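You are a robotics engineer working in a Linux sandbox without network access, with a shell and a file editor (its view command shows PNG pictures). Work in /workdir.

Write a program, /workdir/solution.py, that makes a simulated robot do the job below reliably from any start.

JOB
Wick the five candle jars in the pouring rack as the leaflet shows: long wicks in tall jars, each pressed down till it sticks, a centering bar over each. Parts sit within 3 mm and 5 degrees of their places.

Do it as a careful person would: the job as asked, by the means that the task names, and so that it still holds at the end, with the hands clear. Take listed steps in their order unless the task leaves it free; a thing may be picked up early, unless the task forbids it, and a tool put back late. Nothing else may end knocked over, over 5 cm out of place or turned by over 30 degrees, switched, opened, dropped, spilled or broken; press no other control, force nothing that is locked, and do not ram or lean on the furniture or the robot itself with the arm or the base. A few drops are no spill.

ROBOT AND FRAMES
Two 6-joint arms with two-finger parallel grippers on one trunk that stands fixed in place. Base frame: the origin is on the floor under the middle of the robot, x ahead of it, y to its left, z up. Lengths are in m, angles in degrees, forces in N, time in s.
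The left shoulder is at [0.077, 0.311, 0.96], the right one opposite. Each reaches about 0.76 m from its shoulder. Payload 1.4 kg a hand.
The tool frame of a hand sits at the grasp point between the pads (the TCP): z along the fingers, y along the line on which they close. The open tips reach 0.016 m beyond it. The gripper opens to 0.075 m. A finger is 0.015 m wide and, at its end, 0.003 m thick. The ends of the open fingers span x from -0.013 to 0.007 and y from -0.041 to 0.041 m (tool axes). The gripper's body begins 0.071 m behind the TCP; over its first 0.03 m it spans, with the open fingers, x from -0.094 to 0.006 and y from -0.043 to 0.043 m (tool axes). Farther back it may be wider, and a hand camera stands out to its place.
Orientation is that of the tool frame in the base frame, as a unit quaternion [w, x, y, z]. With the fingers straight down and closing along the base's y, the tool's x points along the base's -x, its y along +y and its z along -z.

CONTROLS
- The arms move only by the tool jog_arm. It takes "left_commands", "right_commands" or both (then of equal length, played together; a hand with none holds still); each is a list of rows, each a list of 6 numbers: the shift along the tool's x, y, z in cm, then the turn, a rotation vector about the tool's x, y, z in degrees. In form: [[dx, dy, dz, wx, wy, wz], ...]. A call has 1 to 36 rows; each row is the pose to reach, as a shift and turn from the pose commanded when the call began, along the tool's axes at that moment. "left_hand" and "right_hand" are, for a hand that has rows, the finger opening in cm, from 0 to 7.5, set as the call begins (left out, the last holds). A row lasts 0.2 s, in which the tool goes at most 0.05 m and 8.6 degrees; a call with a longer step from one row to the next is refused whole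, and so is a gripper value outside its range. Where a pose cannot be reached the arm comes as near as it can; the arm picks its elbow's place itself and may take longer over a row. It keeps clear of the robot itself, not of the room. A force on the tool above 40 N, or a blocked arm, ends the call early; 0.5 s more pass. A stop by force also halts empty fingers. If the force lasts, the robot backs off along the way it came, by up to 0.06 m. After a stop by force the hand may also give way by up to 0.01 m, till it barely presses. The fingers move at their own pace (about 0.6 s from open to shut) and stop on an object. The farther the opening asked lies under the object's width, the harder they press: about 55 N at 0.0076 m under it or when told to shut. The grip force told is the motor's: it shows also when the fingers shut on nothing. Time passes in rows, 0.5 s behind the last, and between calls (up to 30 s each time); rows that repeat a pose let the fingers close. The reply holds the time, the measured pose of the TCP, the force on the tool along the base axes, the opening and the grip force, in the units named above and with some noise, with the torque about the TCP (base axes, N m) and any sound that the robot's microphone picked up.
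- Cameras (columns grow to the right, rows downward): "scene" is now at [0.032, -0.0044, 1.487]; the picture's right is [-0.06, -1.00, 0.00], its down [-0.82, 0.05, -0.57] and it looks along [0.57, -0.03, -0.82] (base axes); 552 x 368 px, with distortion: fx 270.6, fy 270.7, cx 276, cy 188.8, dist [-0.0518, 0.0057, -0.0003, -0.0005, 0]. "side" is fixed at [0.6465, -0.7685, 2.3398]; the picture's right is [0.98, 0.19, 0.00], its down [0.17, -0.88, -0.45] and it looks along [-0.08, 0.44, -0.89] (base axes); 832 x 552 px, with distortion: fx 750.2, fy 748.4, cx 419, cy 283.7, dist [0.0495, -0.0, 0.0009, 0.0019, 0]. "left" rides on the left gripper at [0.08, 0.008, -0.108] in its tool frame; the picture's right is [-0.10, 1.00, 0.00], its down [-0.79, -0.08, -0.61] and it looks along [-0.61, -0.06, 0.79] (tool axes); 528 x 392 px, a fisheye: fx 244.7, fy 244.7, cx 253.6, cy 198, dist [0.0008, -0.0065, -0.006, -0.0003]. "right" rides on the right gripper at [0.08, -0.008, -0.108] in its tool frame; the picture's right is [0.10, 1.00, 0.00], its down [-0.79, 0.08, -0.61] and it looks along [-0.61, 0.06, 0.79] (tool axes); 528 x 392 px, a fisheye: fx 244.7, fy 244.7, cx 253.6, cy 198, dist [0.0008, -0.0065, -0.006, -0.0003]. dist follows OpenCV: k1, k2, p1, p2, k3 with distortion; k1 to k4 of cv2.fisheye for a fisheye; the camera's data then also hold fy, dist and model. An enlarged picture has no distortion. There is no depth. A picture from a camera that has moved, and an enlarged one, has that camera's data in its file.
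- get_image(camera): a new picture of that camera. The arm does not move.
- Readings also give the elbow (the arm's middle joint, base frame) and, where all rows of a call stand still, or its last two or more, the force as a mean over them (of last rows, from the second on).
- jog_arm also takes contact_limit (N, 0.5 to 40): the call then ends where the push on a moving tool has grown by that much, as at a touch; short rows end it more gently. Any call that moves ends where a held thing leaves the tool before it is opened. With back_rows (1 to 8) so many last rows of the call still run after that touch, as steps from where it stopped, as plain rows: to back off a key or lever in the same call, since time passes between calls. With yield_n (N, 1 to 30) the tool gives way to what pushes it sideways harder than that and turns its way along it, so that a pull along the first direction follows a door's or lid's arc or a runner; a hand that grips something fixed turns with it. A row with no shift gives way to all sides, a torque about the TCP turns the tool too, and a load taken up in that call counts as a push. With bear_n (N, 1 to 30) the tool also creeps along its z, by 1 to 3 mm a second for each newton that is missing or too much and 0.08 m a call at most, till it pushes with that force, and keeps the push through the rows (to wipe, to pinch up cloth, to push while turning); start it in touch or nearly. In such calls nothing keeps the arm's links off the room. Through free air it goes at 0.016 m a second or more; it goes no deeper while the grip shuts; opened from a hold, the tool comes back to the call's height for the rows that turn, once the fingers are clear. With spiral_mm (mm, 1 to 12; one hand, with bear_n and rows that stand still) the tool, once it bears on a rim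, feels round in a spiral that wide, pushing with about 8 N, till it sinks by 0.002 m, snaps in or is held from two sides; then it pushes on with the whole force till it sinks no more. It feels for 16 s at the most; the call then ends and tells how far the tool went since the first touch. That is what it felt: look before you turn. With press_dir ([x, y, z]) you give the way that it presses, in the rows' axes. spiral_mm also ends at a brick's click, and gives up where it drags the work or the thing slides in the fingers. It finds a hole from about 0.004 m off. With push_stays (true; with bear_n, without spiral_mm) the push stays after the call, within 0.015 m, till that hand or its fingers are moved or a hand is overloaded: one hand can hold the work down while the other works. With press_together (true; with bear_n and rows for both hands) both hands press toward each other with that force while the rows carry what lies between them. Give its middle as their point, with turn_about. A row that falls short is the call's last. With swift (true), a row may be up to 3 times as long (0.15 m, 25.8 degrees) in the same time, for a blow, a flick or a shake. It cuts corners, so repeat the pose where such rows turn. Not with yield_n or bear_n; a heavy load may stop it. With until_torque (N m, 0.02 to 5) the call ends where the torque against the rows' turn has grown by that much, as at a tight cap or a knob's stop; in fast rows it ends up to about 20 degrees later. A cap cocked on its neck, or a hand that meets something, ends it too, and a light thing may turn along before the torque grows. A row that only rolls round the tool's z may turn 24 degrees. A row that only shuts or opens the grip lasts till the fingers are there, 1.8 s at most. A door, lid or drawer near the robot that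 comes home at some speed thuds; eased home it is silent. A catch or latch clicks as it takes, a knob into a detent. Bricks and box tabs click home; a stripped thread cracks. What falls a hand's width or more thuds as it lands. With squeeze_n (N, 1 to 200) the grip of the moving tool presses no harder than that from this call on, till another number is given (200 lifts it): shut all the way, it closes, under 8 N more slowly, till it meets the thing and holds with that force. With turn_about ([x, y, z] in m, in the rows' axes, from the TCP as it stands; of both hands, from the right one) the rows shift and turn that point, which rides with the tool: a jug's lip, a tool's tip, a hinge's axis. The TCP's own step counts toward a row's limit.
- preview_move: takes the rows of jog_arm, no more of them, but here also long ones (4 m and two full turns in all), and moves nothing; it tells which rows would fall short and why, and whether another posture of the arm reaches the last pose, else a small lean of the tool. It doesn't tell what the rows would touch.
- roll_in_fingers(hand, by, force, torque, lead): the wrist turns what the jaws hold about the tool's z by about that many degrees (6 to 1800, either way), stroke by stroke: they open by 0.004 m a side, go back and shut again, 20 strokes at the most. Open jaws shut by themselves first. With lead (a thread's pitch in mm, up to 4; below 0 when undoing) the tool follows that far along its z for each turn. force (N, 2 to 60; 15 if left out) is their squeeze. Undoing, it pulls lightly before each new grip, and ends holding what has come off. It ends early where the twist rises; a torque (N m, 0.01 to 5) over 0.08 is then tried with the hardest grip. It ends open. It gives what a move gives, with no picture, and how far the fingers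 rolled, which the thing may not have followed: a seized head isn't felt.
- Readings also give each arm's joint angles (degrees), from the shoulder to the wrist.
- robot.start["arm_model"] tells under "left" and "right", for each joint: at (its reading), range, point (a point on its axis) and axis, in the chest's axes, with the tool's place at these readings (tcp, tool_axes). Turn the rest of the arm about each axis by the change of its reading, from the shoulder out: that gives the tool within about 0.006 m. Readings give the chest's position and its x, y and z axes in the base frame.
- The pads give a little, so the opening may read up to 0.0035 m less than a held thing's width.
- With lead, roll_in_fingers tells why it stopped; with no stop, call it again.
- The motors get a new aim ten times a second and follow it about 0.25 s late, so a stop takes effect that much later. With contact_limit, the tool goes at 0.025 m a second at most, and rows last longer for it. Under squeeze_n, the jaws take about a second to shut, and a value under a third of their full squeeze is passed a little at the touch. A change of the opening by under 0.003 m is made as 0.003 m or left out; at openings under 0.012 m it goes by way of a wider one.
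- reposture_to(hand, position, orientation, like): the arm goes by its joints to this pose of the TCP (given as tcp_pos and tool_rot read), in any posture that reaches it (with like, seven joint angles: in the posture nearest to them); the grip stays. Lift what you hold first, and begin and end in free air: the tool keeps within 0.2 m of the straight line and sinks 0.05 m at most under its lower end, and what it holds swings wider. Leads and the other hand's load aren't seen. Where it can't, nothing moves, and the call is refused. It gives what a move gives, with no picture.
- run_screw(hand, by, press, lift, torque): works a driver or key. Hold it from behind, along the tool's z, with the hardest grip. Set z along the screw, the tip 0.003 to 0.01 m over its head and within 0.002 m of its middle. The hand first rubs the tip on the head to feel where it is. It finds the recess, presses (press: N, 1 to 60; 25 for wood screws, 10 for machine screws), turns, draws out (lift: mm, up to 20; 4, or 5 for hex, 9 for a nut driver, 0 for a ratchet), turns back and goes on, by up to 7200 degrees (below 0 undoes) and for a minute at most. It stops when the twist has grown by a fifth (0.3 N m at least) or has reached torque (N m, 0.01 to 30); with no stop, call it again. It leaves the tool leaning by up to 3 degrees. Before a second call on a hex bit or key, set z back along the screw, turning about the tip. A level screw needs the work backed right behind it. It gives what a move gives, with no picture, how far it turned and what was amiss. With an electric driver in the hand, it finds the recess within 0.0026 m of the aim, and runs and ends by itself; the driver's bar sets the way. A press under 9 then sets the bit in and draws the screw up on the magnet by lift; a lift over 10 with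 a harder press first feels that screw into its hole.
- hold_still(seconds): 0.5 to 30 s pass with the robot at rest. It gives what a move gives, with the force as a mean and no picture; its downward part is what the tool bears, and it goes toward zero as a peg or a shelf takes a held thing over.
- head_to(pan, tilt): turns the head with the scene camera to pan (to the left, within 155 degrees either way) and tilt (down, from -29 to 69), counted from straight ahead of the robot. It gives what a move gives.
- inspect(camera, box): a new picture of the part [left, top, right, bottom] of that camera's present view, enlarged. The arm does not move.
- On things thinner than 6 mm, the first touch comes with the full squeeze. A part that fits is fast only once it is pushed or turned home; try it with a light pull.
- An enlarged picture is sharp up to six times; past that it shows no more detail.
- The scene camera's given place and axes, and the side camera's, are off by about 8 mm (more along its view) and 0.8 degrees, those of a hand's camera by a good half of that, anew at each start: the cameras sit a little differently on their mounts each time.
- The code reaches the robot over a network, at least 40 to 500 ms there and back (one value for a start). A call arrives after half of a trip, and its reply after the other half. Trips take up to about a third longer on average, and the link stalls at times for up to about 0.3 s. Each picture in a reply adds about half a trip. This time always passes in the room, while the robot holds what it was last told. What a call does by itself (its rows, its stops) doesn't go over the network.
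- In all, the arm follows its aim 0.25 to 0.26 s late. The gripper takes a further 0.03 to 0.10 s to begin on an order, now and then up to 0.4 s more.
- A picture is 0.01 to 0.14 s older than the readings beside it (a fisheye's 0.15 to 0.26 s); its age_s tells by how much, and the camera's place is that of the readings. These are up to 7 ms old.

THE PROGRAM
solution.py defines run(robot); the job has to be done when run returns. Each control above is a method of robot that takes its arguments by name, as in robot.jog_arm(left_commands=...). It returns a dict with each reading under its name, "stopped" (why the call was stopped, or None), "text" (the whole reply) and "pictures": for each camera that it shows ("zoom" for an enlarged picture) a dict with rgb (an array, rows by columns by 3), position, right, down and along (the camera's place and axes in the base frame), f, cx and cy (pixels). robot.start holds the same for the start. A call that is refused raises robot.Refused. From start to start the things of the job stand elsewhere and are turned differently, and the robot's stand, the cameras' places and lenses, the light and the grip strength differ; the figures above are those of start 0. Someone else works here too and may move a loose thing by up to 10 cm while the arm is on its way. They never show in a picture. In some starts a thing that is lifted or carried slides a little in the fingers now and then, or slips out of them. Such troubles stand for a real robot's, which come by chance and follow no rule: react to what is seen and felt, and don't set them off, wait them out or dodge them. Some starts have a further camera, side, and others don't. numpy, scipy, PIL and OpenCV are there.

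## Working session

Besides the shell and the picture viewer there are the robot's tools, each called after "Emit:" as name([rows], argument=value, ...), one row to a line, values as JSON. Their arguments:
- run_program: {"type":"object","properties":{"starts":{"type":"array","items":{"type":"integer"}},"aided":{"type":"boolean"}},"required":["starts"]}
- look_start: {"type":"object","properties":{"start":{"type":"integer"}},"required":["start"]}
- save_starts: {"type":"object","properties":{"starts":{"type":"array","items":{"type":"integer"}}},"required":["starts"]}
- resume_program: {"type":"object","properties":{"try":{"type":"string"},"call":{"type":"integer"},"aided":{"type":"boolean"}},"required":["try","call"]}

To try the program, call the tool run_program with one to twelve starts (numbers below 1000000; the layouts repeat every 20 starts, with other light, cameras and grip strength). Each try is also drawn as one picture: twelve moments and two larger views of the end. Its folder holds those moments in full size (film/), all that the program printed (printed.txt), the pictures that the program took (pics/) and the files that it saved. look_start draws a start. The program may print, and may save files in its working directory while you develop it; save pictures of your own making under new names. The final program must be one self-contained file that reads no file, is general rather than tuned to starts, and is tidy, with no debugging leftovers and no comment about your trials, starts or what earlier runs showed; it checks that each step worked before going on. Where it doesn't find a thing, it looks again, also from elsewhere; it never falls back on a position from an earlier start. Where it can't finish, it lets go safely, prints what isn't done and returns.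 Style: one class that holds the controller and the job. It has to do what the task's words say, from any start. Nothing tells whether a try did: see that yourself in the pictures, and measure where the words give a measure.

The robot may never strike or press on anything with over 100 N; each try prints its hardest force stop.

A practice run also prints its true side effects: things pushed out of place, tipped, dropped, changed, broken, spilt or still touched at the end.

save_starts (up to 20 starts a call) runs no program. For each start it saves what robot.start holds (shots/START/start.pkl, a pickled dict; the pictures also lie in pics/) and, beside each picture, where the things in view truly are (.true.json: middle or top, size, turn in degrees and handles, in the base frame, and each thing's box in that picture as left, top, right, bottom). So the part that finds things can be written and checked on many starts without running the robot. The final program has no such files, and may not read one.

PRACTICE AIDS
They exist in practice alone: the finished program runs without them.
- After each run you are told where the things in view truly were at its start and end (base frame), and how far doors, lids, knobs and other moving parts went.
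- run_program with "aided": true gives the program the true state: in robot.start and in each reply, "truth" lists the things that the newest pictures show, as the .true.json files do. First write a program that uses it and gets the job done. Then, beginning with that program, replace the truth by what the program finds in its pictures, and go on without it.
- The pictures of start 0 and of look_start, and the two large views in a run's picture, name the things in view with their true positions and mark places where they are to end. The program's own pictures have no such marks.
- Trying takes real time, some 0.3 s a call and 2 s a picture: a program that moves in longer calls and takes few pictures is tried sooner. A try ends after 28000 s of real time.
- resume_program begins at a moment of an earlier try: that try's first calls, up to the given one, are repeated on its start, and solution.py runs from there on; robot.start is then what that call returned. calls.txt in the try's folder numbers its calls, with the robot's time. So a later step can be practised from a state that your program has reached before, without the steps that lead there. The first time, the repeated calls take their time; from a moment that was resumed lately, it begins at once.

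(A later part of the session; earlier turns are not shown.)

Emit:
run_program(starts=[642,663,684,705,726,750,776,799,812,827,848,861])

```text
start 642: the program ran to its end; ended at 1502 s after 798 calls; force stops 0; side effects: none; picture: runs/020_start642/film.png
truly, at the start (base frame, m): pouring rack middle [0.495, -0.08, 0.76], turned -90.0 degrees; short candle jar middle [0.634, 0.22, 0.77], turned -124.0 degrees; centering bar middle [0.554, -0.425, 0.757], turned -42.0 degrees; tall candle jar middle [0.281, 0.247, 0.783], turned 139.0 degrees; centering bar middle [0.472, -0.356, 0.757], turned -143.0 degrees; short candle jar middle [0.466, 0.193, 0.774], turned -106.0 degrees; centering bar middle [0.404, -0.434, 0.757], turned -160.0 degrees; tall candle jar middle [0.279, 0.02, 0.783], turned -77.0 degrees; centering bar middle [0.393, -0.353, 0.756], turned 115.0 degrees; short candle jar middle [0.453, 0.337, 0.763], turned 115.0 degrees; centering bar middle [0.319, -0.27, 0.756], turned 61.0 degrees; short wick middle [0.355, 0.07, 0.787], turned -90.0 degrees; long wick middle [0.355, -0.095, 0.796], turned -90.0 degrees; short wick middle [0.355, 0.015, 0.787], turned -90.0 degrees; long wick middle [0.355, -0.15, 0.796], turned -90.0 degrees; short wick middle [0.355, -0.04, 0.787], turned -90.0 degrees
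truly, at the end (base frame, m): pouring rack middle [0.495, -0.081, 0.76], turned -90.0 degrees; short candle jar middle [0.496, 0.075, 0.782], turned -140.0 degrees; centering bar middle [0.554, -0.425, 0.757], turned -42.0 degrees; tall candle jar middle [0.281, 0.247, 0.783], turned 139.0 degrees; centering bar middle [0.496, 0.076, 0.808], turned -179.0 degrees; short candle jar middle [0.495, -0.237, 0.782], turned -178.0 degrees; centering bar middle [0.494, -0.158, 0.826], turned 0.0 degrees; tall candle jar middle [0.495, -0.159, 0.791], turned 132.0 degrees; centering bar middle [0.494, -0.08, 0.808], turned -180.0 degrees; short candle jar middle [0.495, -0.08, 0.782], turned 89.0 degrees; centering bar middle [0.496, -0.236, 0.808], turned 0.0 degrees; short wick middle [0.496, 0.075, 0.8], turned 95.0 degrees; long wick middle [0.495, -0.159, 0.809], turned -50.0 degrees; short wick middle [0.495, -0.08, 0.8], turned -150.0 degrees; long wick middle [0.355, -0.15, 0.796], turned -90.0 degrees; short wick middle [0.495, -0.237, 0.8], turned -19.0 degrees
a tall jar was not found
the short jar is in place at ring 1
the short jar is not where it was
the short jar is in place at ring 3
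the short jar is in place at ring 5
the tall jar is in place at ring 2
the short wick is in place at ring 1
the short wick is in place at ring 3
the short wick is in place at ring 5
the tall wick is in place at ring 2
the bar is in place at ring 1
the bar is in place at ring 3
the bar is in place at ring 5
the bar is in place at ring 2
Not done: jar at ring 4, wick at ring 4, bar at ring 4

start 663: the program ran to its end; ended at 1677 s after 986 calls; force stops 0; side effects: none; picture: runs/020_start663/film.png
truly, at the start (base frame, m): pouring rack middle [0.534, 0.04, 0.761], turned 85.0 degrees; short candle jar middle [0.556, 0.496, 0.763], turned 56.0 degrees; centering bar middle [0.415, -0.176, 0.757], turned -47.0 degrees; tall candle jar middle [0.567, 0.416, 0.784], turned 178.0 degrees; centering bar middle [0.297, -0.24, 0.756], turned 123.0 degrees; short candle jar middle [0.286, 0.217, 0.774], turned -152.0 degrees; centering bar middle [0.41, -0.281, 0.757], turned -151.0 degrees; tall candle jar middle [0.406, 0.316, 0.783], turned -127.0 degrees; centering bar middle [0.519, -0.236, 0.757], turned 113.0 degrees; short candle jar middle [0.331, 0.475, 0.763], turned 25.0 degrees; centering bar middle [0.324, -0.131, 0.756], turned 48.0 degrees; short wick middle [0.355, 0.22, 0.787], turned -90.0 degrees; long wick middle [0.355, 0.055, 0.796], turned -90.0 degrees; short wick middle [0.355, 0.165, 0.787], turned -90.0 degrees; long wick middle [0.355, 0.0, 0.796], turned -90.0 degrees; short wick middle [0.355, 0.11, 0.787], turned -90.0 degrees
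truly, at the end (base frame, m): pouring rack middle [0.535, 0.04, 0.761], turned 85.0 degrees; short candle jar middle [0.549, 0.195, 0.783], turned 24.0 degrees; centering bar middle [0.535, 0.039, 0.808], turned -5.0 degrees; tall candle jar middle [0.527, -0.039, 0.792], turned 132.0 degrees; centering bar middle [0.542, 0.118, 0.826], turned 175.0 degrees; short candle jar middle [0.534, 0.04, 0.783], turned 162.0 degrees; centering bar middle [0.548, 0.195, 0.808], turned -5.0 degrees; tall candle jar middle [0.542, 0.117, 0.792], turned 51.0 degrees; centering bar middle [0.527, -0.038, 0.826], turned 175.0 degrees; short candle jar middle [0.52, -0.116, 0.782], turned -102.0 degrees; centering bar middle [0.52, -0.117, 0.808], turned 175.0 degrees; short wick middle [0.534, 0.04, 0.801], turned 13.0 degrees; long wick middle [0.527, -0.039, 0.81], turned -167.0 degrees; short wick middle [0.549, 0.195, 0.801], turned 104.0 degrees; long wick middle [0.542, 0.117, 0.81], turned 110.0 degrees; short wick middle [0.52, -0.116, 0.801], turned -121.0 degrees
the short jar is in place at ring 1
the short jar slipped out of the left hand
the short jar is in place at ring 3
the short jar is in place at ring 5
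the tall jar is in place at ring 2
the tall jar slipped out of the left hand
the tall jar is in place at ring 4
the short wick is in place at ring 1
the short wick is in place at ring 3
the short wick is in place at ring 5
the tall wick is in place at ring 2
the tall wick is in place at ring 4
the bar is in place at ring 1
the bar is in place at ring 3
the bar is in place at ring 5
the bar is in place at ring 2
the bar is in place at ring 4
All five jars are wicked and have their bars.

start 684: the program ran to its end; ended at 1502 s after 893 calls; force stops 0; side effects: none; picture: runs/020_start684/film.png
truly, at the start (base frame, m): pouring rack middle [0.495, 0.07, 0.76], turned -90.0 degrees; short candle jar middle [0.586, 0.467, 0.77], turned 34.0 degrees; centering bar middle [0.497, -0.259, 0.757], turned -18.0 degrees; tall candle jar middle [0.256, 0.424, 0.779], turned -128.0 degrees; centering bar middle [0.493, -0.184, 0.757], turned -115.0 degrees; short candle jar middle [0.511, 0.348, 0.774], turned -91.0 degrees; centering bar middle [0.414, -0.256, 0.757], turned -172.0 degrees; tall candle jar middle [0.286, 0.202, 0.783], turned -10.0 degrees; centering bar middle [0.361, -0.176, 0.756], turned -84.0 degrees; short candle jar middle [0.371, 0.435, 0.774], turned 6.0 degrees; centering bar middle [0.27, 0.071, 0.752], turned 115.0 degrees; short wick middle [0.355, 0.22, 0.787], turned -90.0 degrees; long wick middle [0.355, 0.055, 0.796], turned -90.0 degrees; short wick middle [0.355, 0.165, 0.787], turned -90.0 degrees; long wick middle [0.355, 0.0, 0.796], turned -90.0 degrees; short wick middle [0.355, 0.11, 0.787], turned -90.0 degrees
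truly, at the end (base frame, m): pouring rack middle [0.495, 0.07, 0.76], turned -90.0 degrees; short candle jar middle [0.495, 0.225, 0.782], turned 80.0 degrees; centering bar middle [0.495, 0.225, 0.808], turned 0.0 degrees; tall candle jar middle [0.494, -0.008, 0.791], turned -54.0 degrees; centering bar middle [0.495, 0.071, 0.808], turned -180.0 degrees; short candle jar middle [0.495, 0.07, 0.782], turned 20.0 degrees; centering bar middle [0.494, -0.008, 0.826], turned -180.0 degrees; tall candle jar middle [0.495, 0.148, 0.791], turned -13.0 degrees; centering bar middle [0.494, -0.086, 0.808], turned -180.0 degrees; short candle jar middle [0.495, -0.086, 0.782], turned -74.0 degrees; centering bar middle [0.496, 0.148, 0.826], turned -180.0 degrees; short wick middle [0.495, 0.07, 0.8], turned -116.0 degrees; long wick middle [0.495, 0.148, 0.809], turned 117.0 degrees; short wick middle [0.495, 0.225, 0.8], turned -49.0 degrees; long wick middle [0.494, -0.008, 0.809], turned -26.0 degrees; short wick middle [0.495, -0.086, 0.8], turned -122.0 degrees
the short jar is in place at ring 1
the short jar is in place at ring 3
the short jar is in place at ring 5
the tall jar is in place at ring 2
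the tall jar is in place at ring 4
the short wick is in place at ring 1
the short wick is in place at ring 3
the short wick is in place at ring 5
the tall wick is in place at ring 2
the tall wick is in place at ring 4
the bar is in place at ring 1
the bar is in place at ring 3
the bar is in place at ring 5
the bar is in place at ring 2
the bar is in place at ring 4
All five jars are wicked and have their bars.

start 705: the program ran to its end; ended at 1534 s after 996 calls; force stops 0; side effects: none; picture: runs/020_start705/film.png
truly, at the start (base frame, m): pouring rack middle [0.595, 0.07, 0.76], turned -90.0 degrees; short candle jar middle [0.373, 0.433, 0.773], turned -95.0 degrees; centering bar middle [0.643, -0.198, 0.757], turned -38.0 degrees; tall candle jar middle [0.489, 0.38, 0.783], turned -36.0 degrees; centering bar middle [0.597, -0.262, 0.757], turned -34.0 degrees; short candle jar middle [0.645, 0.329, 0.775], turned -54.0 degrees; centering bar middle [0.412, -0.203, 0.756], turned -92.0 degrees; tall candle jar middle [0.354, 0.196, 0.779], turned 109.0 degrees; centering bar middle [0.51, -0.25, 0.757], turned 84.0 degrees; short candle jar middle [0.518, 0.476, 0.763], turned 155.0 degrees; centering bar middle [0.511, -0.135, 0.757], turned -104.0 degrees; short wick middle [0.455, 0.22, 0.787], turned -90.0 degrees; long wick middle [0.455, 0.055, 0.796], turned -90.0 degrees; short wick middle [0.455, 0.165, 0.787], turned -90.0 degrees; long wick middle [0.455, 0.0, 0.796], turned -90.0 degrees; short wick middle [0.455, 0.11, 0.787], turned -90.0 degrees
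truly, at the end (base frame, m): pouring rack middle [0.594, 0.071, 0.76], turned -91.0 degrees; short candle jar middle [0.591, -0.086, 0.782], turned -139.0 degrees; centering bar middle [0.595, 0.15, 0.826], turned -1.0 degrees; tall candle jar middle [0.595, 0.149, 0.791], turned 154.0 degrees; centering bar middle [0.593, -0.006, 0.826], turned -1.0 degrees; short candle jar middle [0.594, 0.227, 0.782], turned -68.0 degrees; centering bar middle [0.594, 0.071, 0.808], turned -1.0 degrees; tall candle jar middle [0.592, -0.007, 0.791], turned 41.0 degrees; centering bar middle [0.595, 0.227, 0.808], turned 179.0 degrees; short candle jar middle [0.593, 0.071, 0.782], turned 20.0 degrees; centering bar middle [0.592, -0.085, 0.808], turned 179.0 degrees; short wick middle [0.593, 0.071, 0.8], turned 160.0 degrees; long wick middle [0.594, 0.149, 0.809], turned -140.0 degrees; short wick middle [0.594, 0.227, 0.8], turned 33.0 degrees; long wick middle [0.592, -0.007, 0.809], turned -177.0 degrees; short wick middle [0.591, -0.086, 0.8], turned -148.0 degrees
the short jar is in place at ring 1
the short jar is in place at ring 3
the short jar is in place at ring 5
the tall jar is in place at ring 2
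the tall jar is in place at ring 4
the short wick is in place at ring 1
the short wick is in place at ring 3
the short wick is in place at ring 5
the tall wick is in place at ring 2
the tall wick is in place at ring 4
the bar is in place at ring 1
the bar is in place at ring 3
the bar is in place at ring 5
the bar is in place at ring 2
the bar is in place at ring 4
All five jars are wicked and have their bars.

start 726: the program ran to its end; ended at 1517 s after 945 calls; force stops 0; side effects: none; picture: runs/020_start726/film.png
truly, at the start (base frame, m): pouring rack middle [0.607, 0.022, 0.761], turned -91.0 degrees; short candle jar middle [0.631, 0.421, 0.77], turned -68.0 degrees; centering bar middle [0.504, -0.333, 0.757], turned 176.0 degrees; tall candle jar middle [0.477, 0.31, 0.783], turned 47.0 degrees; centering bar middle [0.618, -0.315, 0.757], turned -61.0 degrees; short candle jar middle [0.59, 0.265, 0.775], turned -90.0 degrees; centering bar middle [0.542, -0.255, 0.757], turned 85.0 degrees; tall candle jar middle [0.344, 0.233, 0.783], turned 64.0 degrees; centering bar middle [0.428, -0.231, 0.756], turned -113.0 degrees; short candle jar middle [0.413, 0.439, 0.763], turned 7.0 degrees; centering bar middle [0.342, -0.211, 0.756], turned 60.0 degrees; short wick middle [0.405, 0.17, 0.787], turned -90.0 degrees; long wick middle [0.405, 0.005, 0.796], turned -90.0 degrees; short wick middle [0.405, 0.115, 0.787], turned -90.0 degrees; long wick middle [0.405, -0.05, 0.796], turned -90.0 degrees; short wick middle [0.405, 0.06, 0.787], turned -90.0 degrees
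truly, at the end (base frame, m): pouring rack middle [0.607, 0.022, 0.761], turned -91.0 degrees; short candle jar middle [0.606, 0.022, 0.783], turned -115.0 degrees; centering bar middle [0.609, 0.177, 0.808], turned 179.0 degrees; tall candle jar middle [0.608, 0.099, 0.792], turned 13.0 degrees; centering bar middle [0.607, -0.056, 0.826], turned -1.0 degrees; short candle jar middle [0.605, -0.135, 0.783], turned 105.0 degrees; centering bar middle [0.606, -0.134, 0.808], turned 0.0 degrees; tall candle jar middle [0.606, -0.057, 0.792], turned 53.0 degrees; centering bar middle [0.607, 0.022, 0.808], turned 180.0 degrees; short candle jar middle [0.609, 0.178, 0.783], turned -16.0 degrees; centering bar middle [0.609, 0.1, 0.826], turned -180.0 degrees; short wick middle [0.609, 0.178, 0.801], turned 4.0 degrees; long wick middle [0.606, -0.057, 0.81], turned 168.0 degrees; short wick middle [0.605, -0.135, 0.801], turned -169.0 degrees; long wick middle [0.608, 0.099, 0.81], turned 5.0 degrees; short wick middle [0.606, 0.022, 0.801], turned 10.0 degrees
the short jar is in place at ring 1
the short jar is in place at ring 3
the short jar is in place at ring 5
the tall jar is in place at ring 2
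the tall jar is in place at ring 4
the short wick is in place at ring 1
the short wick is in place at ring 3
the short wick is in place at ring 5
the tall wick is in place at ring 2
the tall wick is in place at ring 4
the bar is in place at ring 1
the bar is in place at ring 3
the bar is in place at ring 5
the bar is in place at ring 2
the bar is in place at ring 4
All five jars are wicked and have their bars.

start 750: the program ran to its end; ended at 1585 s after 967 calls; force stops 0; side effects: none; picture: runs/020_start750/film.png
truly, at the start (base frame, m): pouring rack middle [0.445, -0.03, 0.76], turned -90.0 degrees; short candle jar middle [0.52, 0.273, 0.775], turned -4.0 degrees; centering bar middle [0.509, -0.351, 0.757], turned 116.0 degrees; tall candle jar middle [0.454, 0.375, 0.778], turned 43.0 degrees; centering bar middle [0.46, -0.268, 0.757], turned -135.0 degrees; short candle jar middle [0.208, 0.188, 0.77], turned -103.0 degrees; centering bar middle [0.37, -0.32, 0.757], turned -90.0 degrees; tall candle jar middle [0.247, 0.068, 0.783], turned 81.0 degrees; centering bar middle [0.263, -0.326, 0.756], turned -162.0 degrees; short candle jar middle [0.236, 0.347, 0.774], turned -15.0 degrees; centering bar middle [0.378, 0.12, 0.757], turned 79.0 degrees; short wick middle [0.305, 0.12, 0.787], turned -90.0 degrees; long wick middle [0.305, -0.045, 0.796], turned -90.0 degrees; short wick middle [0.305, 0.065, 0.787], turned -90.0 degrees; long wick middle [0.305, -0.1, 0.796], turned -90.0 degrees; short wick middle [0.305, 0.01, 0.787], turned -90.0 degrees
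truly, at the end (base frame, m): pouring rack middle [0.445, -0.031, 0.76], turned -90.0 degrees; short candle jar middle [0.445, -0.187, 0.782], turned -154.0 degrees; centering bar middle [0.445, 0.124, 0.808], turned 180.0 degrees; tall candle jar middle [0.444, -0.109, 0.791], turned -86.0 degrees; centering bar middle [0.445, 0.048, 0.826], turned 0.0 degrees; short candle jar middle [0.445, 0.124, 0.782], turned -36.0 degrees; centering bar middle [0.445, -0.186, 0.808], turned -180.0 degrees; tall candle jar middle [0.445, 0.047, 0.791], turned -6.0 degrees; centering bar middle [0.445, -0.108, 0.826], turned -180.0 degrees; short candle jar middle [0.445, -0.031, 0.782], turned 137.0 degrees; centering bar middle [0.445, -0.032, 0.808], turned 0.0 degrees; short wick middle [0.445, 0.124, 0.8], turned 89.0 degrees; long wick middle [0.445, 0.047, 0.809], turned -64.0 degrees; short wick middle [0.445, -0.031, 0.8], turned -124.0 degrees; long wick middle [0.444, -0.109, 0.809], turned -125.0 degrees; short wick middle [0.445, -0.187, 0.8], turned 131.0 degrees
the short jar slipped out of the left hand
the short jar is in place at ring 1
the short jar is in place at ring 3
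the short jar is in place at ring 5
the tall jar is in place at ring 2
the tall jar is in place at ring 4
the short wick is in place at ring 1
the short wick is in place at ring 3
the short wick is in place at ring 5
the tall wick is in place at ring 2
the tall wick is in place at ring 4
the bar is in place at ring 1
the bar is in place at ring 3
there is no free way for the right hand
the bar is in place at ring 5
the bar is in place at ring 2
the bar is in place at ring 4
All five jars are wicked and have their bars.

start 776: the program ran to its end; ended at 1630 s after 1055 calls; force stops 0; side effects: none; picture: runs/020_start776/film.png
truly, at the start (base frame, m): pouring rack middle [0.595, 0.02, 0.76], turned -90.0 degrees; short candle jar middle [0.658, 0.415, 0.77], turned -57.0 degrees; centering bar middle [0.663, -0.223, 0.757], turned 37.0 degrees; tall candle jar middle [0.468, 0.35, 0.783], turned 170.0 degrees; centering bar middle [0.42, -0.299, 0.756], turned -89.0 degrees; short candle jar middle [0.681, 0.029, 0.775], turned 125.0 degrees; centering bar middle [0.625, -0.303, 0.757], turned 21.0 degrees; tall candle jar middle [0.482, 0.269, 0.783], turned -139.0 degrees; centering bar middle [0.554, -0.237, 0.757], turned -122.0 degrees; short candle jar middle [0.46, 0.438, 0.763], turned 47.0 degrees; centering bar middle [0.414, -0.021, 0.756], turned 71.0 degrees; short wick middle [0.455, 0.17, 0.787], turned -90.0 degrees; long wick middle [0.455, 0.005, 0.796], turned -90.0 degrees; short wick middle [0.455, 0.115, 0.787], turned -90.0 degrees; long wick middle [0.455, -0.05, 0.796], turned -90.0 degrees; short wick middle [0.455, 0.06, 0.787], turned -90.0 degrees
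truly, at the end (base frame, m): pouring rack middle [0.595, 0.02, 0.76], turned -90.0 degrees; short candle jar middle [0.594, -0.137, 0.782], turned -163.0 degrees; centering bar middle [0.595, 0.098, 0.826], turned -1.0 degrees; tall candle jar middle [0.595, 0.097, 0.791], turned -126.0 degrees; centering bar middle [0.596, 0.176, 0.808], turned 180.0 degrees; short candle jar middle [0.596, 0.175, 0.782], turned 135.0 degrees; centering bar middle [0.594, -0.058, 0.826], turned 0.0 degrees; tall candle jar middle [0.594, -0.059, 0.791], turned -132.0 degrees; centering bar middle [0.594, -0.136, 0.808], turned 180.0 degrees; short candle jar middle [0.594, 0.019, 0.782], turned 71.0 degrees; centering bar middle [0.595, 0.02, 0.808], turned 179.0 degrees; short wick middle [0.594, 0.019, 0.8], turned -112.0 degrees; long wick middle [0.595, 0.097, 0.809], turned 0.0 degrees; short wick middle [0.596, 0.175, 0.8], turned -103.0 degrees; long wick middle [0.594, -0.059, 0.809], turned -13.0 degrees; short wick middle [0.594, -0.137, 0.8], turned -85.0 degrees
the short jar is in place at ring 1
the short jar is in place at ring 3
the short jar is in place at ring 5
the tall jar is not where it was
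the tall jar is in place at ring 2
the tall jar is in place at ring 4
the short wick is in place at ring 1
the short wick is in place at ring 3
the short wick is in place at ring 5
the tall wick is in place at ring 2
the tall wick is in place at ring 4
the bar is in place at ring 1
the bar is in place at ring 3
the bar is in place at ring 5
the bar is in place at ring 2
the bar is in place at ring 4
All five jars are wicked and have their bars.

start 799: the program ran to its end; ended at 1774 s after 973 calls; force stops 0; side effects: none; picture: runs/020_start799/film.png
truly, at the start (base frame, m): pouring rack middle [0.525, -0.097, 0.761], turned 79.0 degrees; short candle jar middle [0.621, 0.236, 0.772], turned 174.0 degrees; centering bar middle [0.55, -0.391, 0.757], turned 134.0 degrees; tall candle jar middle [0.416, 0.323, 0.778], turned 20.0 degrees; centering bar middle [0.458, -0.398, 0.757], turned 87.0 degrees; short candle jar middle [0.275, 0.126, 0.773], turned -102.0 degrees; centering bar middle [0.428, -0.323, 0.757], turned 5.0 degrees; tall candle jar middle [0.429, 0.174, 0.783], turned -88.0 degrees; centering bar middle [0.346, -0.405, 0.756], turned -11.0 degrees; short candle jar middle [0.51, 0.34, 0.763], turned -63.0 degrees; centering bar middle [0.329, -0.235, 0.756], turned -50.0 degrees; short wick middle [0.355, 0.07, 0.787], turned -90.0 degrees; long wick middle [0.355, -0.095, 0.796], turned -90.0 degrees; short wick middle [0.355, 0.015, 0.787], turned -90.0 degrees; long wick middle [0.355, -0.15, 0.796], turned -90.0 degrees; short wick middle [0.355, -0.04, 0.787], turned -90.0 degrees
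truly, at the end (base frame, m): pouring rack middle [0.527, -0.098, 0.761], turned 79.0 degrees; short candle jar middle [0.556, 0.056, 0.783], turned 179.0 degrees; centering bar middle [0.541, -0.021, 0.826], turned 169.0 degrees; tall candle jar middle [0.541, -0.022, 0.792], turned -119.0 degrees; centering bar middle [0.556, 0.055, 0.808], turned -10.0 degrees; short candle jar middle [0.497, -0.251, 0.782], turned -175.0 degrees; centering bar middle [0.511, -0.176, 0.826], turned 169.0 degrees; tall candle jar middle [0.511, -0.175, 0.791], turned -76.0 degrees; centering bar middle [0.525, -0.098, 0.808], turned -11.0 degrees; short candle jar middle [0.526, -0.098, 0.783], turned -25.0 degrees; centering bar middle [0.497, -0.252, 0.808], turned -11.0 degrees; short wick middle [0.526, -0.098, 0.801], turned -93.0 degrees; long wick middle [0.511, -0.175, 0.81], turned 24.0 degrees; short wick middle [0.556, 0.056, 0.801], turned -166.0 degrees; long wick middle [0.541, -0.022, 0.81], turned -166.0 degrees; short wick middle [0.496, -0.251, 0.8], turned -6.0 degrees
the short jar is in place at ring 1
the short jar is in place at ring 3
the short jar is in place at ring 5
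the tall jar is in place at ring 2
the tall jar is in place at ring 4
the short wick is in place at ring 1
the short wick is in place at ring 3
the short wick is in place at ring 5
the tall wick is in place at ring 2
the tall wick is in place at ring 4
the bar is in place at ring 1
the bar is in place at ring 3
the bar is in place at ring 5
the bar is in place at ring 2
the bar is in place at ring 4
All five jars are wicked and have their bars.

start 812: the program ran to its end; ended at 1840 s after 962 calls; force stops 0; side effects: none; picture: runs/020_start812/film.png
truly, at the start (base frame, m): pouring rack middle [0.507, -0.017, 0.761], turned 92.0 degrees; short candle jar middle [0.418, 0.426, 0.768], turned 107.0 degrees; centering bar middle [0.47, -0.284, 0.757], turned -100.0 degrees; tall candle jar middle [0.52, 0.441, 0.773], turned -48.0 degrees; centering bar middle [0.382, -0.323, 0.757], turned -109.0 degrees; short candle jar middle [0.21, 0.298, 0.771], turned 18.0 degrees; centering bar middle [0.353, -0.24, 0.757], turned -63.0 degrees; tall candle jar middle [0.323, 0.277, 0.783], turned 101.0 degrees; centering bar middle [0.282, -0.292, 0.756], turned -122.0 degrees; short candle jar middle [0.479, 0.32, 0.775], turned -88.0 degrees; centering bar middle [0.409, 0.111, 0.757], turned -149.0 degrees; short wick middle [0.305, 0.17, 0.787], turned -90.0 degrees; long wick middle [0.305, 0.005, 0.796], turned -90.0 degrees; short wick middle [0.305, 0.115, 0.787], turned -90.0 degrees; long wick middle [0.305, -0.05, 0.796], turned -90.0 degrees; short wick middle [0.305, 0.06, 0.787], turned -90.0 degrees
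truly, at the end (base frame, m): pouring rack middle [0.507, -0.018, 0.761], turned 91.0 degrees; short candle jar middle [0.51, -0.174, 0.783], turned -27.0 degrees; centering bar middle [0.51, -0.174, 0.808], turned -178.0 degrees; tall candle jar middle [0.504, 0.061, 0.792], turned -81.0 degrees; centering bar middle [0.505, 0.061, 0.826], turned 1.0 degrees; short candle jar middle [0.503, 0.139, 0.783], turned 124.0 degrees; centering bar middle [0.509, -0.097, 0.826], turned -179.0 degrees; tall candle jar middle [0.509, -0.096, 0.792], turned 103.0 degrees; centering bar middle [0.507, -0.018, 0.808], turned -178.0 degrees; short candle jar middle [0.506, -0.018, 0.783], turned -131.0 degrees; centering bar middle [0.503, 0.139, 0.808], turned -179.0 degrees; short wick middle [0.503, 0.139, 0.801], turned 125.0 degrees; long wick middle [0.509, -0.096, 0.81], turned -137.0 degrees; short wick middle [0.506, -0.018, 0.801], turned -106.0 degrees; long wick middle [0.504, 0.061, 0.81], turned -58.0 degrees; short wick middle [0.51, -0.174, 0.801], turned -138.0 degrees
the short jar is in place at ring 1
the short jar is in place at ring 3
the left hand doesn't get to its place
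the short jar is in place at ring 5
the tall jar is in place at ring 2
the tall jar is in place at ring 4
the short wick is in place at ring 1
the short wick is in place at ring 3
the short wick is in place at ring 5
the tall wick is in place at ring 2
the tall wick is in place at ring 4
the bar is not where it was
the bar is in place at ring 1
the bar is in place at ring 3
the bar is in place at ring 5
the bar is in place at ring 2
the bar is in place at ring 4
All five jars are wicked and have their bars.

start 827: the program ran to its end; ended at 1642 s after 1051 calls; force stops 0; side effects: none; picture: runs/020_start827/film.png
truly, at the start (base frame, m): pouring rack middle [0.574, -0.112, 0.761], turned 101.0 degrees; short candle jar middle [0.642, 0.281, 0.775], turned 95.0 degrees; centering bar middle [0.538, -0.378, 0.757], turned 11.0 degrees; tall candle jar middle [0.552, 0.32, 0.778], turned -30.0 degrees; centering bar middle [0.347, -0.342, 0.756], turned -176.0 degrees; short candle jar middle [0.517, 0.184, 0.774], turned -157.0 degrees; centering bar middle [0.529, -0.434, 0.757], turned -139.0 degrees; tall candle jar middle [0.421, 0.151, 0.783], turned 176.0 degrees; centering bar middle [0.458, -0.372, 0.757], turned -26.0 degrees; short candle jar middle [0.339, 0.258, 0.774], turned 26.0 degrees; centering bar middle [0.289, 0.054, 0.746], turned 96.0 degrees; short wick middle [0.405, 0.07, 0.787], turned -90.0 degrees; long wick middle [0.405, -0.095, 0.796], turned -90.0 degrees; short wick middle [0.405, 0.015, 0.787], turned -90.0 degrees; long wick middle [0.405, -0.15, 0.796], turned -90.0 degrees; short wick middle [0.405, -0.04, 0.787], turned -90.0 degrees
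truly, at the end (base frame, m): pouring rack middle [0.574, -0.113, 0.76], turned 101.0 degrees; short candle jar middle [0.543, 0.04, 0.782], turned 77.0 degrees; centering bar middle [0.543, 0.041, 0.808], turned 12.0 degrees; tall candle jar middle [0.558, -0.037, 0.791], turned 158.0 degrees; centering bar middle [0.604, -0.266, 0.808], turned -169.0 degrees; short candle jar middle [0.574, -0.114, 0.782], turned -113.0 degrees; centering bar middle [0.59, -0.189, 0.826], turned -168.0 degrees; tall candle jar middle [0.59, -0.189, 0.792], turned 139.0 degrees; centering bar middle [0.574, -0.113, 0.808], turned 12.0 degrees; short candle jar middle [0.604, -0.266, 0.783], turned -20.0 degrees; centering bar middle [0.558, -0.037, 0.826], turned 11.0 degrees; short wick middle [0.604, -0.266, 0.801], turned 151.0 degrees; long wick middle [0.558, -0.037, 0.81], turned -13.0 degrees; short wick middle [0.574, -0.114, 0.801], turned -109.0 degrees; long wick middle [0.59, -0.189, 0.81], turned -8.0 degrees; short wick middle [0.543, 0.04, 0.8], turned 11.0 degrees
the short jar is in place at ring 1
the short jar is in place at ring 3
the short jar is in place at ring 5
the tall jar is in place at ring 2
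the tall jar slipped out of the left hand
the tall jar is in place at ring 4
the short wick is in place at ring 1
the short wick is in place at ring 3
the short wick is in place at ring 5
the tall wick is in place at ring 2
the tall wick is in place at ring 4
the bar is in place at ring 1
the bar is in place at ring 3
the bar is in place at ring 5
the bar is in place at ring 2
the bar is in place at ring 4
All five jars are wicked and have their bars.

start 848: the program ran to its end; ended at 1671 s after 1009 calls; force stops 0; side effects: none; picture: runs/020_start848/film.png
truly, at the start (base frame, m): pouring rack middle [0.595, 0.02, 0.76], turned -90.0 degrees; short candle jar middle [0.392, 0.377, 0.774], turned -54.0 degrees; centering bar middle [0.676, -0.292, 0.757], turned 38.0 degrees; tall candle jar middle [0.479, 0.364, 0.783], turned -166.0 degrees; centering bar middle [0.623, -0.248, 0.757], turned 93.0 degrees; short candle jar middle [0.657, 0.289, 0.775], turned -114.0 degrees; centering bar middle [0.473, -0.306, 0.756], turned 113.0 degrees; tall candle jar middle [0.402, 0.021, 0.783], turned -162.0 degrees; centering bar middle [0.4, -0.262, 0.756], turned -93.0 degrees; short candle jar middle [0.612, 0.425, 0.769], turned -87.0 degrees; centering bar middle [0.409, -0.129, 0.756], turned -73.0 degrees; short wick middle [0.455, 0.17, 0.787], turned -90.0 degrees; long wick middle [0.455, 0.005, 0.796], turned -90.0 degrees; short wick middle [0.455, 0.115, 0.787], turned -90.0 degrees; long wick middle [0.455, -0.05, 0.796], turned -90.0 degrees; short wick middle [0.455, 0.06, 0.787], turned -90.0 degrees
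truly, at the end (base frame, m): pouring rack middle [0.595, 0.02, 0.76], turned -90.0 degrees; short candle jar middle [0.595, 0.02, 0.782], turned -39.0 degrees; centering bar middle [0.595, -0.058, 0.826], turned 0.0 degrees; tall candle jar middle [0.595, 0.098, 0.791], turned -143.0 degrees; centering bar middle [0.596, 0.098, 0.826], turned 180.0 degrees; short candle jar middle [0.595, 0.176, 0.782], turned -130.0 degrees; centering bar middle [0.595, 0.021, 0.808], turned -180.0 degrees; tall candle jar middle [0.595, -0.059, 0.791], turned -144.0 degrees; centering bar middle [0.596, 0.176, 0.808], turned 180.0 degrees; short candle jar middle [0.595, -0.136, 0.782], turned 154.0 degrees; centering bar middle [0.595, -0.136, 0.808], turned -180.0 degrees; short wick middle [0.595, 0.02, 0.8], turned -123.0 degrees; long wick middle [0.595, 0.098, 0.809], turned -158.0 degrees; short wick middle [0.595, 0.176, 0.8], turned 5.0 degrees; long wick middle [0.595, -0.059, 0.809], turned -11.0 degrees; short wick middle [0.595, -0.136, 0.8], turned -79.0 degrees
the short jar is in place at ring 1
the short jar is in place at ring 3
the short jar is in place at ring 5
the tall jar is in place at ring 2
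the tall jar is in place at ring 4
the short wick is in place at ring 1
the short wick is in place at ring 3
the short wick is in place at ring 5
the tall wick is in place at ring 2
the tall wick is in place at ring 4
the bar is in place at ring 1
the bar is in place at ring 3
the bar is not where it was
the bar is in place at ring 5
the bar is in place at ring 2
the bar is in place at ring 4
All five jars are wicked and have their bars.

start 861: the program ran to its end; ended at 1665 s after 906 calls; force stops 0; side effects: none; picture: runs/020_start861/film.png
truly, at the start (base frame, m): pouring rack middle [0.545, -0.08, 0.76], turned -90.0 degrees; short candle jar middle [0.617, 0.286, 0.775], turned -36.0 degrees; centering bar middle [0.622, -0.356, 0.757], turned -56.0 degrees; tall candle jar middle [0.524, 0.351, 0.772], turned 29.0 degrees; centering bar middle [0.513, -0.324, 0.757], turned 37.0 degrees; short candle jar middle [0.484, 0.172, 0.774], turned 36.0 degrees; centering bar middle [0.462, -0.399, 0.757], turned 13.0 degrees; tall candle jar middle [0.364, 0.179, 0.783], turned -84.0 degrees; centering bar middle [0.366, -0.357, 0.756], turned -14.0 degrees; short candle jar middle [0.426, 0.331, 0.763], turned 20.0 degrees; centering bar middle [0.369, -0.207, 0.756], turned 146.0 degrees; short wick middle [0.405, 0.07, 0.787], turned -90.0 degrees; long wick middle [0.405, -0.095, 0.796], turned -90.0 degrees; short wick middle [0.405, 0.015, 0.787], turned -90.0 degrees; long wick middle [0.405, -0.15, 0.796], turned -90.0 degrees; short wick middle [0.405, -0.04, 0.787], turned -90.0 degrees
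truly, at the end (base frame, m): pouring rack middle [0.544, -0.08, 0.76], turned -91.0 degrees; short candle jar middle [0.545, 0.076, 0.782], turned -44.0 degrees; centering bar middle [0.544, -0.002, 0.826], turned 0.0 degrees; tall candle jar middle [0.544, -0.003, 0.791], turned 12.0 degrees; centering bar middle [0.542, -0.081, 0.808], turned 0.0 degrees; short candle jar middle [0.541, -0.237, 0.782], turned -17.0 degrees; centering bar middle [0.541, -0.237, 0.808], turned -1.0 degrees; tall candle jar middle [0.542, -0.158, 0.791], turned 168.0 degrees; centering bar middle [0.542, -0.158, 0.826], turned -1.0 degrees; short candle jar middle [0.543, -0.081, 0.782], turned 45.0 degrees; centering bar middle [0.546, 0.076, 0.808], turned 180.0 degrees; short wick middle [0.545, 0.076, 0.8], turned -9.0 degrees; long wick middle [0.544, -0.003, 0.809], turned -170.0 degrees; short wick middle [0.543, -0.081, 0.8], turned 40.0 degrees; long wick middle [0.542, -0.158, 0.809], turned 64.0 degrees; short wick middle [0.541, -0.237, 0.8], turned 48.0 degrees
the short jar is in place at ring 1
the short jar is in place at ring 3
the short jar is in place at ring 5
the tall jar is in place at ring 2
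the tall jar is in place at ring 4
the short wick is in place at ring 1
the short wick is in place at ring 3
the short wick is in place at ring 5
the tall wick is in place at ring 2
the tall wick is in place at ring 4
the bar is in place at ring 1
the bar is in place at ring 3
the bar is in place at ring 5
the bar is in place at ring 2
the bar is in place at ring 4
All five jars are wicked and have their bars.
```

```bash
cd /workdir; ls runs | tail -15; wc -l src/*.py; grep -E '^(FILL|FAILURE|PRINT|END|CRASH|  PLAN|  SITS|  LOSE|  VERIFY|  FORGET|  CHANGED|  FIND_IN_HAND|  SEARCH_PATCH|  look_over|    ENTER)' runs/020_start642/out.txt | cut -c1-220 | head -120
```

```text
019_start587
019_start608
019_start629
020_start642
020_start663
020_start684
020_start705
020_start726
020_start750
020_start776
020_start799
020_start812
020_start827
020_start848
020_start861
   563 src/a_head.py
   165 src/b_vision.py
   317 src/c_filter.py
   115 src/d_track.py
   244 src/e_move.py
   345 src/f_find.py
   178 src/g_plan.py
   287 src/h_handle.py
   139 src/i_job.py
  2353 total
  look_over right (520.0 0.0 750.0) 
  look_over left (429.9 162.5 750.0) 
  look_over right (429.9 -317.5 750.0) 
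  SEARCH_PATCH (313.8 -406.5 750.0) ['short jar', 'tall jar', 'short wick', 'tall wick', 'bar'] 0 [136s]
  look_over right (313.8 -406.5 750.0) 
    ENTER bar 0.75 (466.1 -353.0 750.1) t0.0 y36.5
    ENTER bar 0.82 (386.9 -349.7 750.0) t0.0 y114.6
    ENTER bar 0.86 (313.1 -266.7 749.9) t0.0 y60.4
    ENTER bar 0.83 (398.0 -430.8 750.0) t0.0 y20.3
  SEARCH_PATCH (543.8 -404.5 750.0) ['short jar', 'tall jar', 'short wick', 'tall wick', 'bar'] 0 [161s]
  look_over right (543.8 -404.5 750.0) 
    ENTER bar 0.84 (548.1 -421.7 749.9) t0.0 y138.3
  SEARCH_PATCH (541.9 -184.5 750.0) ['short jar', 'tall jar', 'short wick', 'tall wick', 'bar'] 0 [248s]
  look_over right (541.9 -184.5 750.0) 
  SEARCH_PATCH (311.9 -186.5 750.0) ['short jar', 'tall jar', 'short wick', 'tall wick', 'bar'] 0 [294s]
  look_over right (311.9 -186.5 750.0) 
    ENTER tall wick 0.79 (349.3 -145.9 749.9) t0.1 y104.7
    ENTER tall wick 0.84 (349.6 -90.4 749.9) t0.1 y129.2
    ENTER short wick 0.78 (349.1 -36.5 750.1) t0.0 y123.2
  SEARCH_PATCH (310.0 33.5 750.0) ['short jar', 'tall jar', 'short wick', 'tall wick', 'bar'] 0 [373s]
  look_over left (310.0 33.5 750.0) 
    ENTER short jar 0.79 (461.2 196.6 749.9) t0.1 y42.0
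    ENTER short wick 0.71 (350.1 73.1 749.9) t0.1 y7.7
    ENTER tall jar 0.71 (273.6 23.5 749.9) t0.1 y62.1
    ENTER short wick 0.69 (350.0 18.1 749.9) t0.2 y30.0
  SEARCH_PATCH (540.0 35.5 750.0) ['short jar', 'tall jar', 'short wick', 'tall wick', 'bar'] 0 [451s]
  look_over left (540.0 35.5 750.0) 
  SEARCH_PATCH (538.1 255.5 750.0) ['short jar', 'tall jar', 'short wick', 'tall wick', 'bar'] 0 [487s]
  look_over left (538.1 255.5 750.0) 
    ENTER short jar 0.85 (623.8 224.0 745.6) t14.2 y179.7
    ENTER short jar 0.71 (447.0 340.9 739.4) t0.2 y168.3
  SEARCH_PATCH (308.1 253.5 750.0) ['short jar', 'tall jar', 'short wick', 'tall wick', 'bar'] 0 [565s]
  look_over left (308.1 253.5 750.0) 
  VERIFY short wick [646s t222]
  look_over left (349.6 18.2 750.0) 
  SEARCH_PATCH (313.8 -406.5 750.0) ['tall jar'] 1 [660s]
  look_over right (313.8 -406.5 750.0) 
  SEARCH_PATCH (543.8 -404.5 750.0) ['tall jar'] 1 [680s]
  look_over right (543.8 -404.5 750.0) 
  SEARCH_PATCH (541.9 -184.5 750.0) ['tall jar'] 1 [699s]
  look_over right (541.9 -184.5 750.0) 
  SEARCH_PATCH (311.9 -186.5 750.0) ['tall jar'] 1 [715s]
  look_over right (311.9 -186.5 750.0) 
  SEARCH_PATCH (310.0 33.5 750.0) ['tall jar'] 1 [742s]
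  look_over left (310.0 33.5 750.0) 
  SEARCH_PATCH (540.0 35.5 750.0) ['tall jar'] 1 [771s]
  look_over left (540.0 35.5 750.0) 
  SEARCH_PATCH (538.1 255.5 750.0) ['tall jar'] 1 [782s]
  look_over left (538.1 255.5 750.0) 
  SEARCH_PATCH (308.1 253.5 750.0) ['tall jar'] 1 [795s]
  look_over left (308.1 253.5 750.0) 
  SEARCH_PATCH (313.8 -406.5 750.0) ['tall jar'] 1 [825s]
  look_over right (313.8 -406.5 750.0) 
  SEARCH_PATCH (543.8 -404.5 750.0) ['tall jar'] 1 [834s]
  look_over right (543.8 -404.5 750.0) 
  SEARCH_PATCH (541.9 -184.5 750.0) ['tall jar'] 1 [853s]
  look_over right (541.9 -184.5 750.0) 
  SEARCH_PATCH (311.9 -186.5 750.0) ['tall jar'] 1 [862s]
  look_over right (311.9 -186.5 750.0) 
  SEARCH_PATCH (310.0 33.5 750.0) ['tall jar'] 1 [877s]
  look_over left (310.0 33.5 750.0) 
  SEARCH_PATCH (540.0 35.5 750.0) ['tall jar'] 1 [895s]
  look_over left (540.0 35.5 750.0) 
  SEARCH_PATCH (538.1 255.5 750.0) ['tall jar'] 1 [906s]
  look_over left (538.1 255.5 750.0) 
  SEARCH_PATCH (308.1 253.5 750.0) ['tall jar'] 1 [917s]
  look_over left (308.1 253.5 750.0) 
  SEARCH_PATCH (313.8 -406.5 750.0) ['tall jar'] 2 [939s]
  look_over right (313.8 -406.5 750.0) 
  SEARCH_PATCH (543.8 -404.5 750.0) ['tall jar'] 2 [949s]
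  look_over right (543.8 -404.5 750.0) 
  SEARCH_PATCH (541.9 -184.5 750.0) ['tall jar'] 2 [961s]
  look_over right (541.9 -184.5 750.0) 
  SEARCH_PATCH (311.9 -186.5 750.0) ['tall jar'] 2 [973s]
  look_over right (311.9 -186.5 750.0) 
  SEARCH_PATCH (310.0 33.5 750.0) ['tall jar'] 2 [989s]
  look_over left (310.0 33.5 750.0) 
  SEARCH_PATCH (540.0 35.5 750.0) ['tall jar'] 2 [1010s]
  look_over left (540.0 35.5 750.0) 
  SEARCH_PATCH (538.1 255.5 750.0) ['tall jar'] 2 [1023s]
  look_over left (538.1 255.5 750.0) 
  SEARCH_PATCH (308.1 253.5 750.0) ['tall jar'] 2 [1034s]
  look_over left (308.1 253.5 750.0) 
    ENTER tall jar 0.53 (286.8 231.3 732.0) t5.4 y-36.4
  VERIFY tall jar [1057s t490]
  look_over left (286.8 231.3 750.0) 
  look_over right (286.8 231.3 750.0) 
  FORGET tall jar [1074s t520]
PRINT a tall jar was not found
FILL jar 0 [1074s t520]
  PLAN right short jar at (461.3 196.4 750.2) t0.1 y42.0 cost 2.3 width 50 tool (459.5 190.9 790.2) head72 lean-45 side0  0s
  SITS short jar 0 True [0.65 0.05]
  SITS short jar 0 True [0.65 0.05]
PRINT the short jar is in place at ring 1
FILL jar 2 [1178s t582]
  PLAN left short jar at (448.5 340.8 739.0) t0.3 y168.3 cost 1.5 width 50 tool (444.7 344.4 780.5) head-42 lean-30 side-0  0s
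  LOSE short jar [1186s t589]
  FORGET short jar [1186s t589]
FAILURE ('jar', 2) RuntimeError('the short jar is not where it was') pick:1947 < fill:2224 < work:2321
PRINT the short jar is not where it was
  SEARCH_PATCH (448.5 340.8 750.0) ['short jar'] 1 [1188s]
  look_over left (448.5 340.8 750.0) 
    ENTER short jar 0.73 (395.9 349.6 739.5) t0.2 y164.2
FILL jar 2 [1200s t597]
  PLAN left short jar at (395.9 349.6 739.5) t0.2 y164.2 cost 1.5 width 50 tool (390.8 351.1 781.0) head-16 lean-30 side-0  0s
  SITS short jar 2 True [0.74 0.23]
  SITS short jar 2 True [0.74 0.23]
PRINT the short jar is in place at ring 3
FILL jar 4 [1320s t677]
  PLAN left short jar at (624.8 223.1 745.6) t13.7 y179.7 cost 1.9 width 50 tool (628.8 223.1 785.8) head-0 lean-31 side-0  0s
  SITS short jar 4 True [0.7  0.08]
  SITS short jar 4 True [0.7  0.08]
PRINT the short jar is in place at ring 5
FILL jar 1 [1497s t774]
  PLAN right tall jar at (274.0 23.5 750.1) t0.3 y62.1 cost 0.0 width 50 tool (272.1 19.7 806.1) head62 lean-0 side0  1s
  SITS tall jar 1 True [0.34 0.27]
  SITS tall jar 1 True [0.34 0.27]
PRINT the tall jar is in place at ring 2
FILL wick 0 [1612s t848]
  PLAN right short wick at (349.7 -36.6 749.8) t0.2 y123.2 cost 0.2 width 3 tool (347.7 -38.9 818.4) head48 lean10 side0  1s
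```

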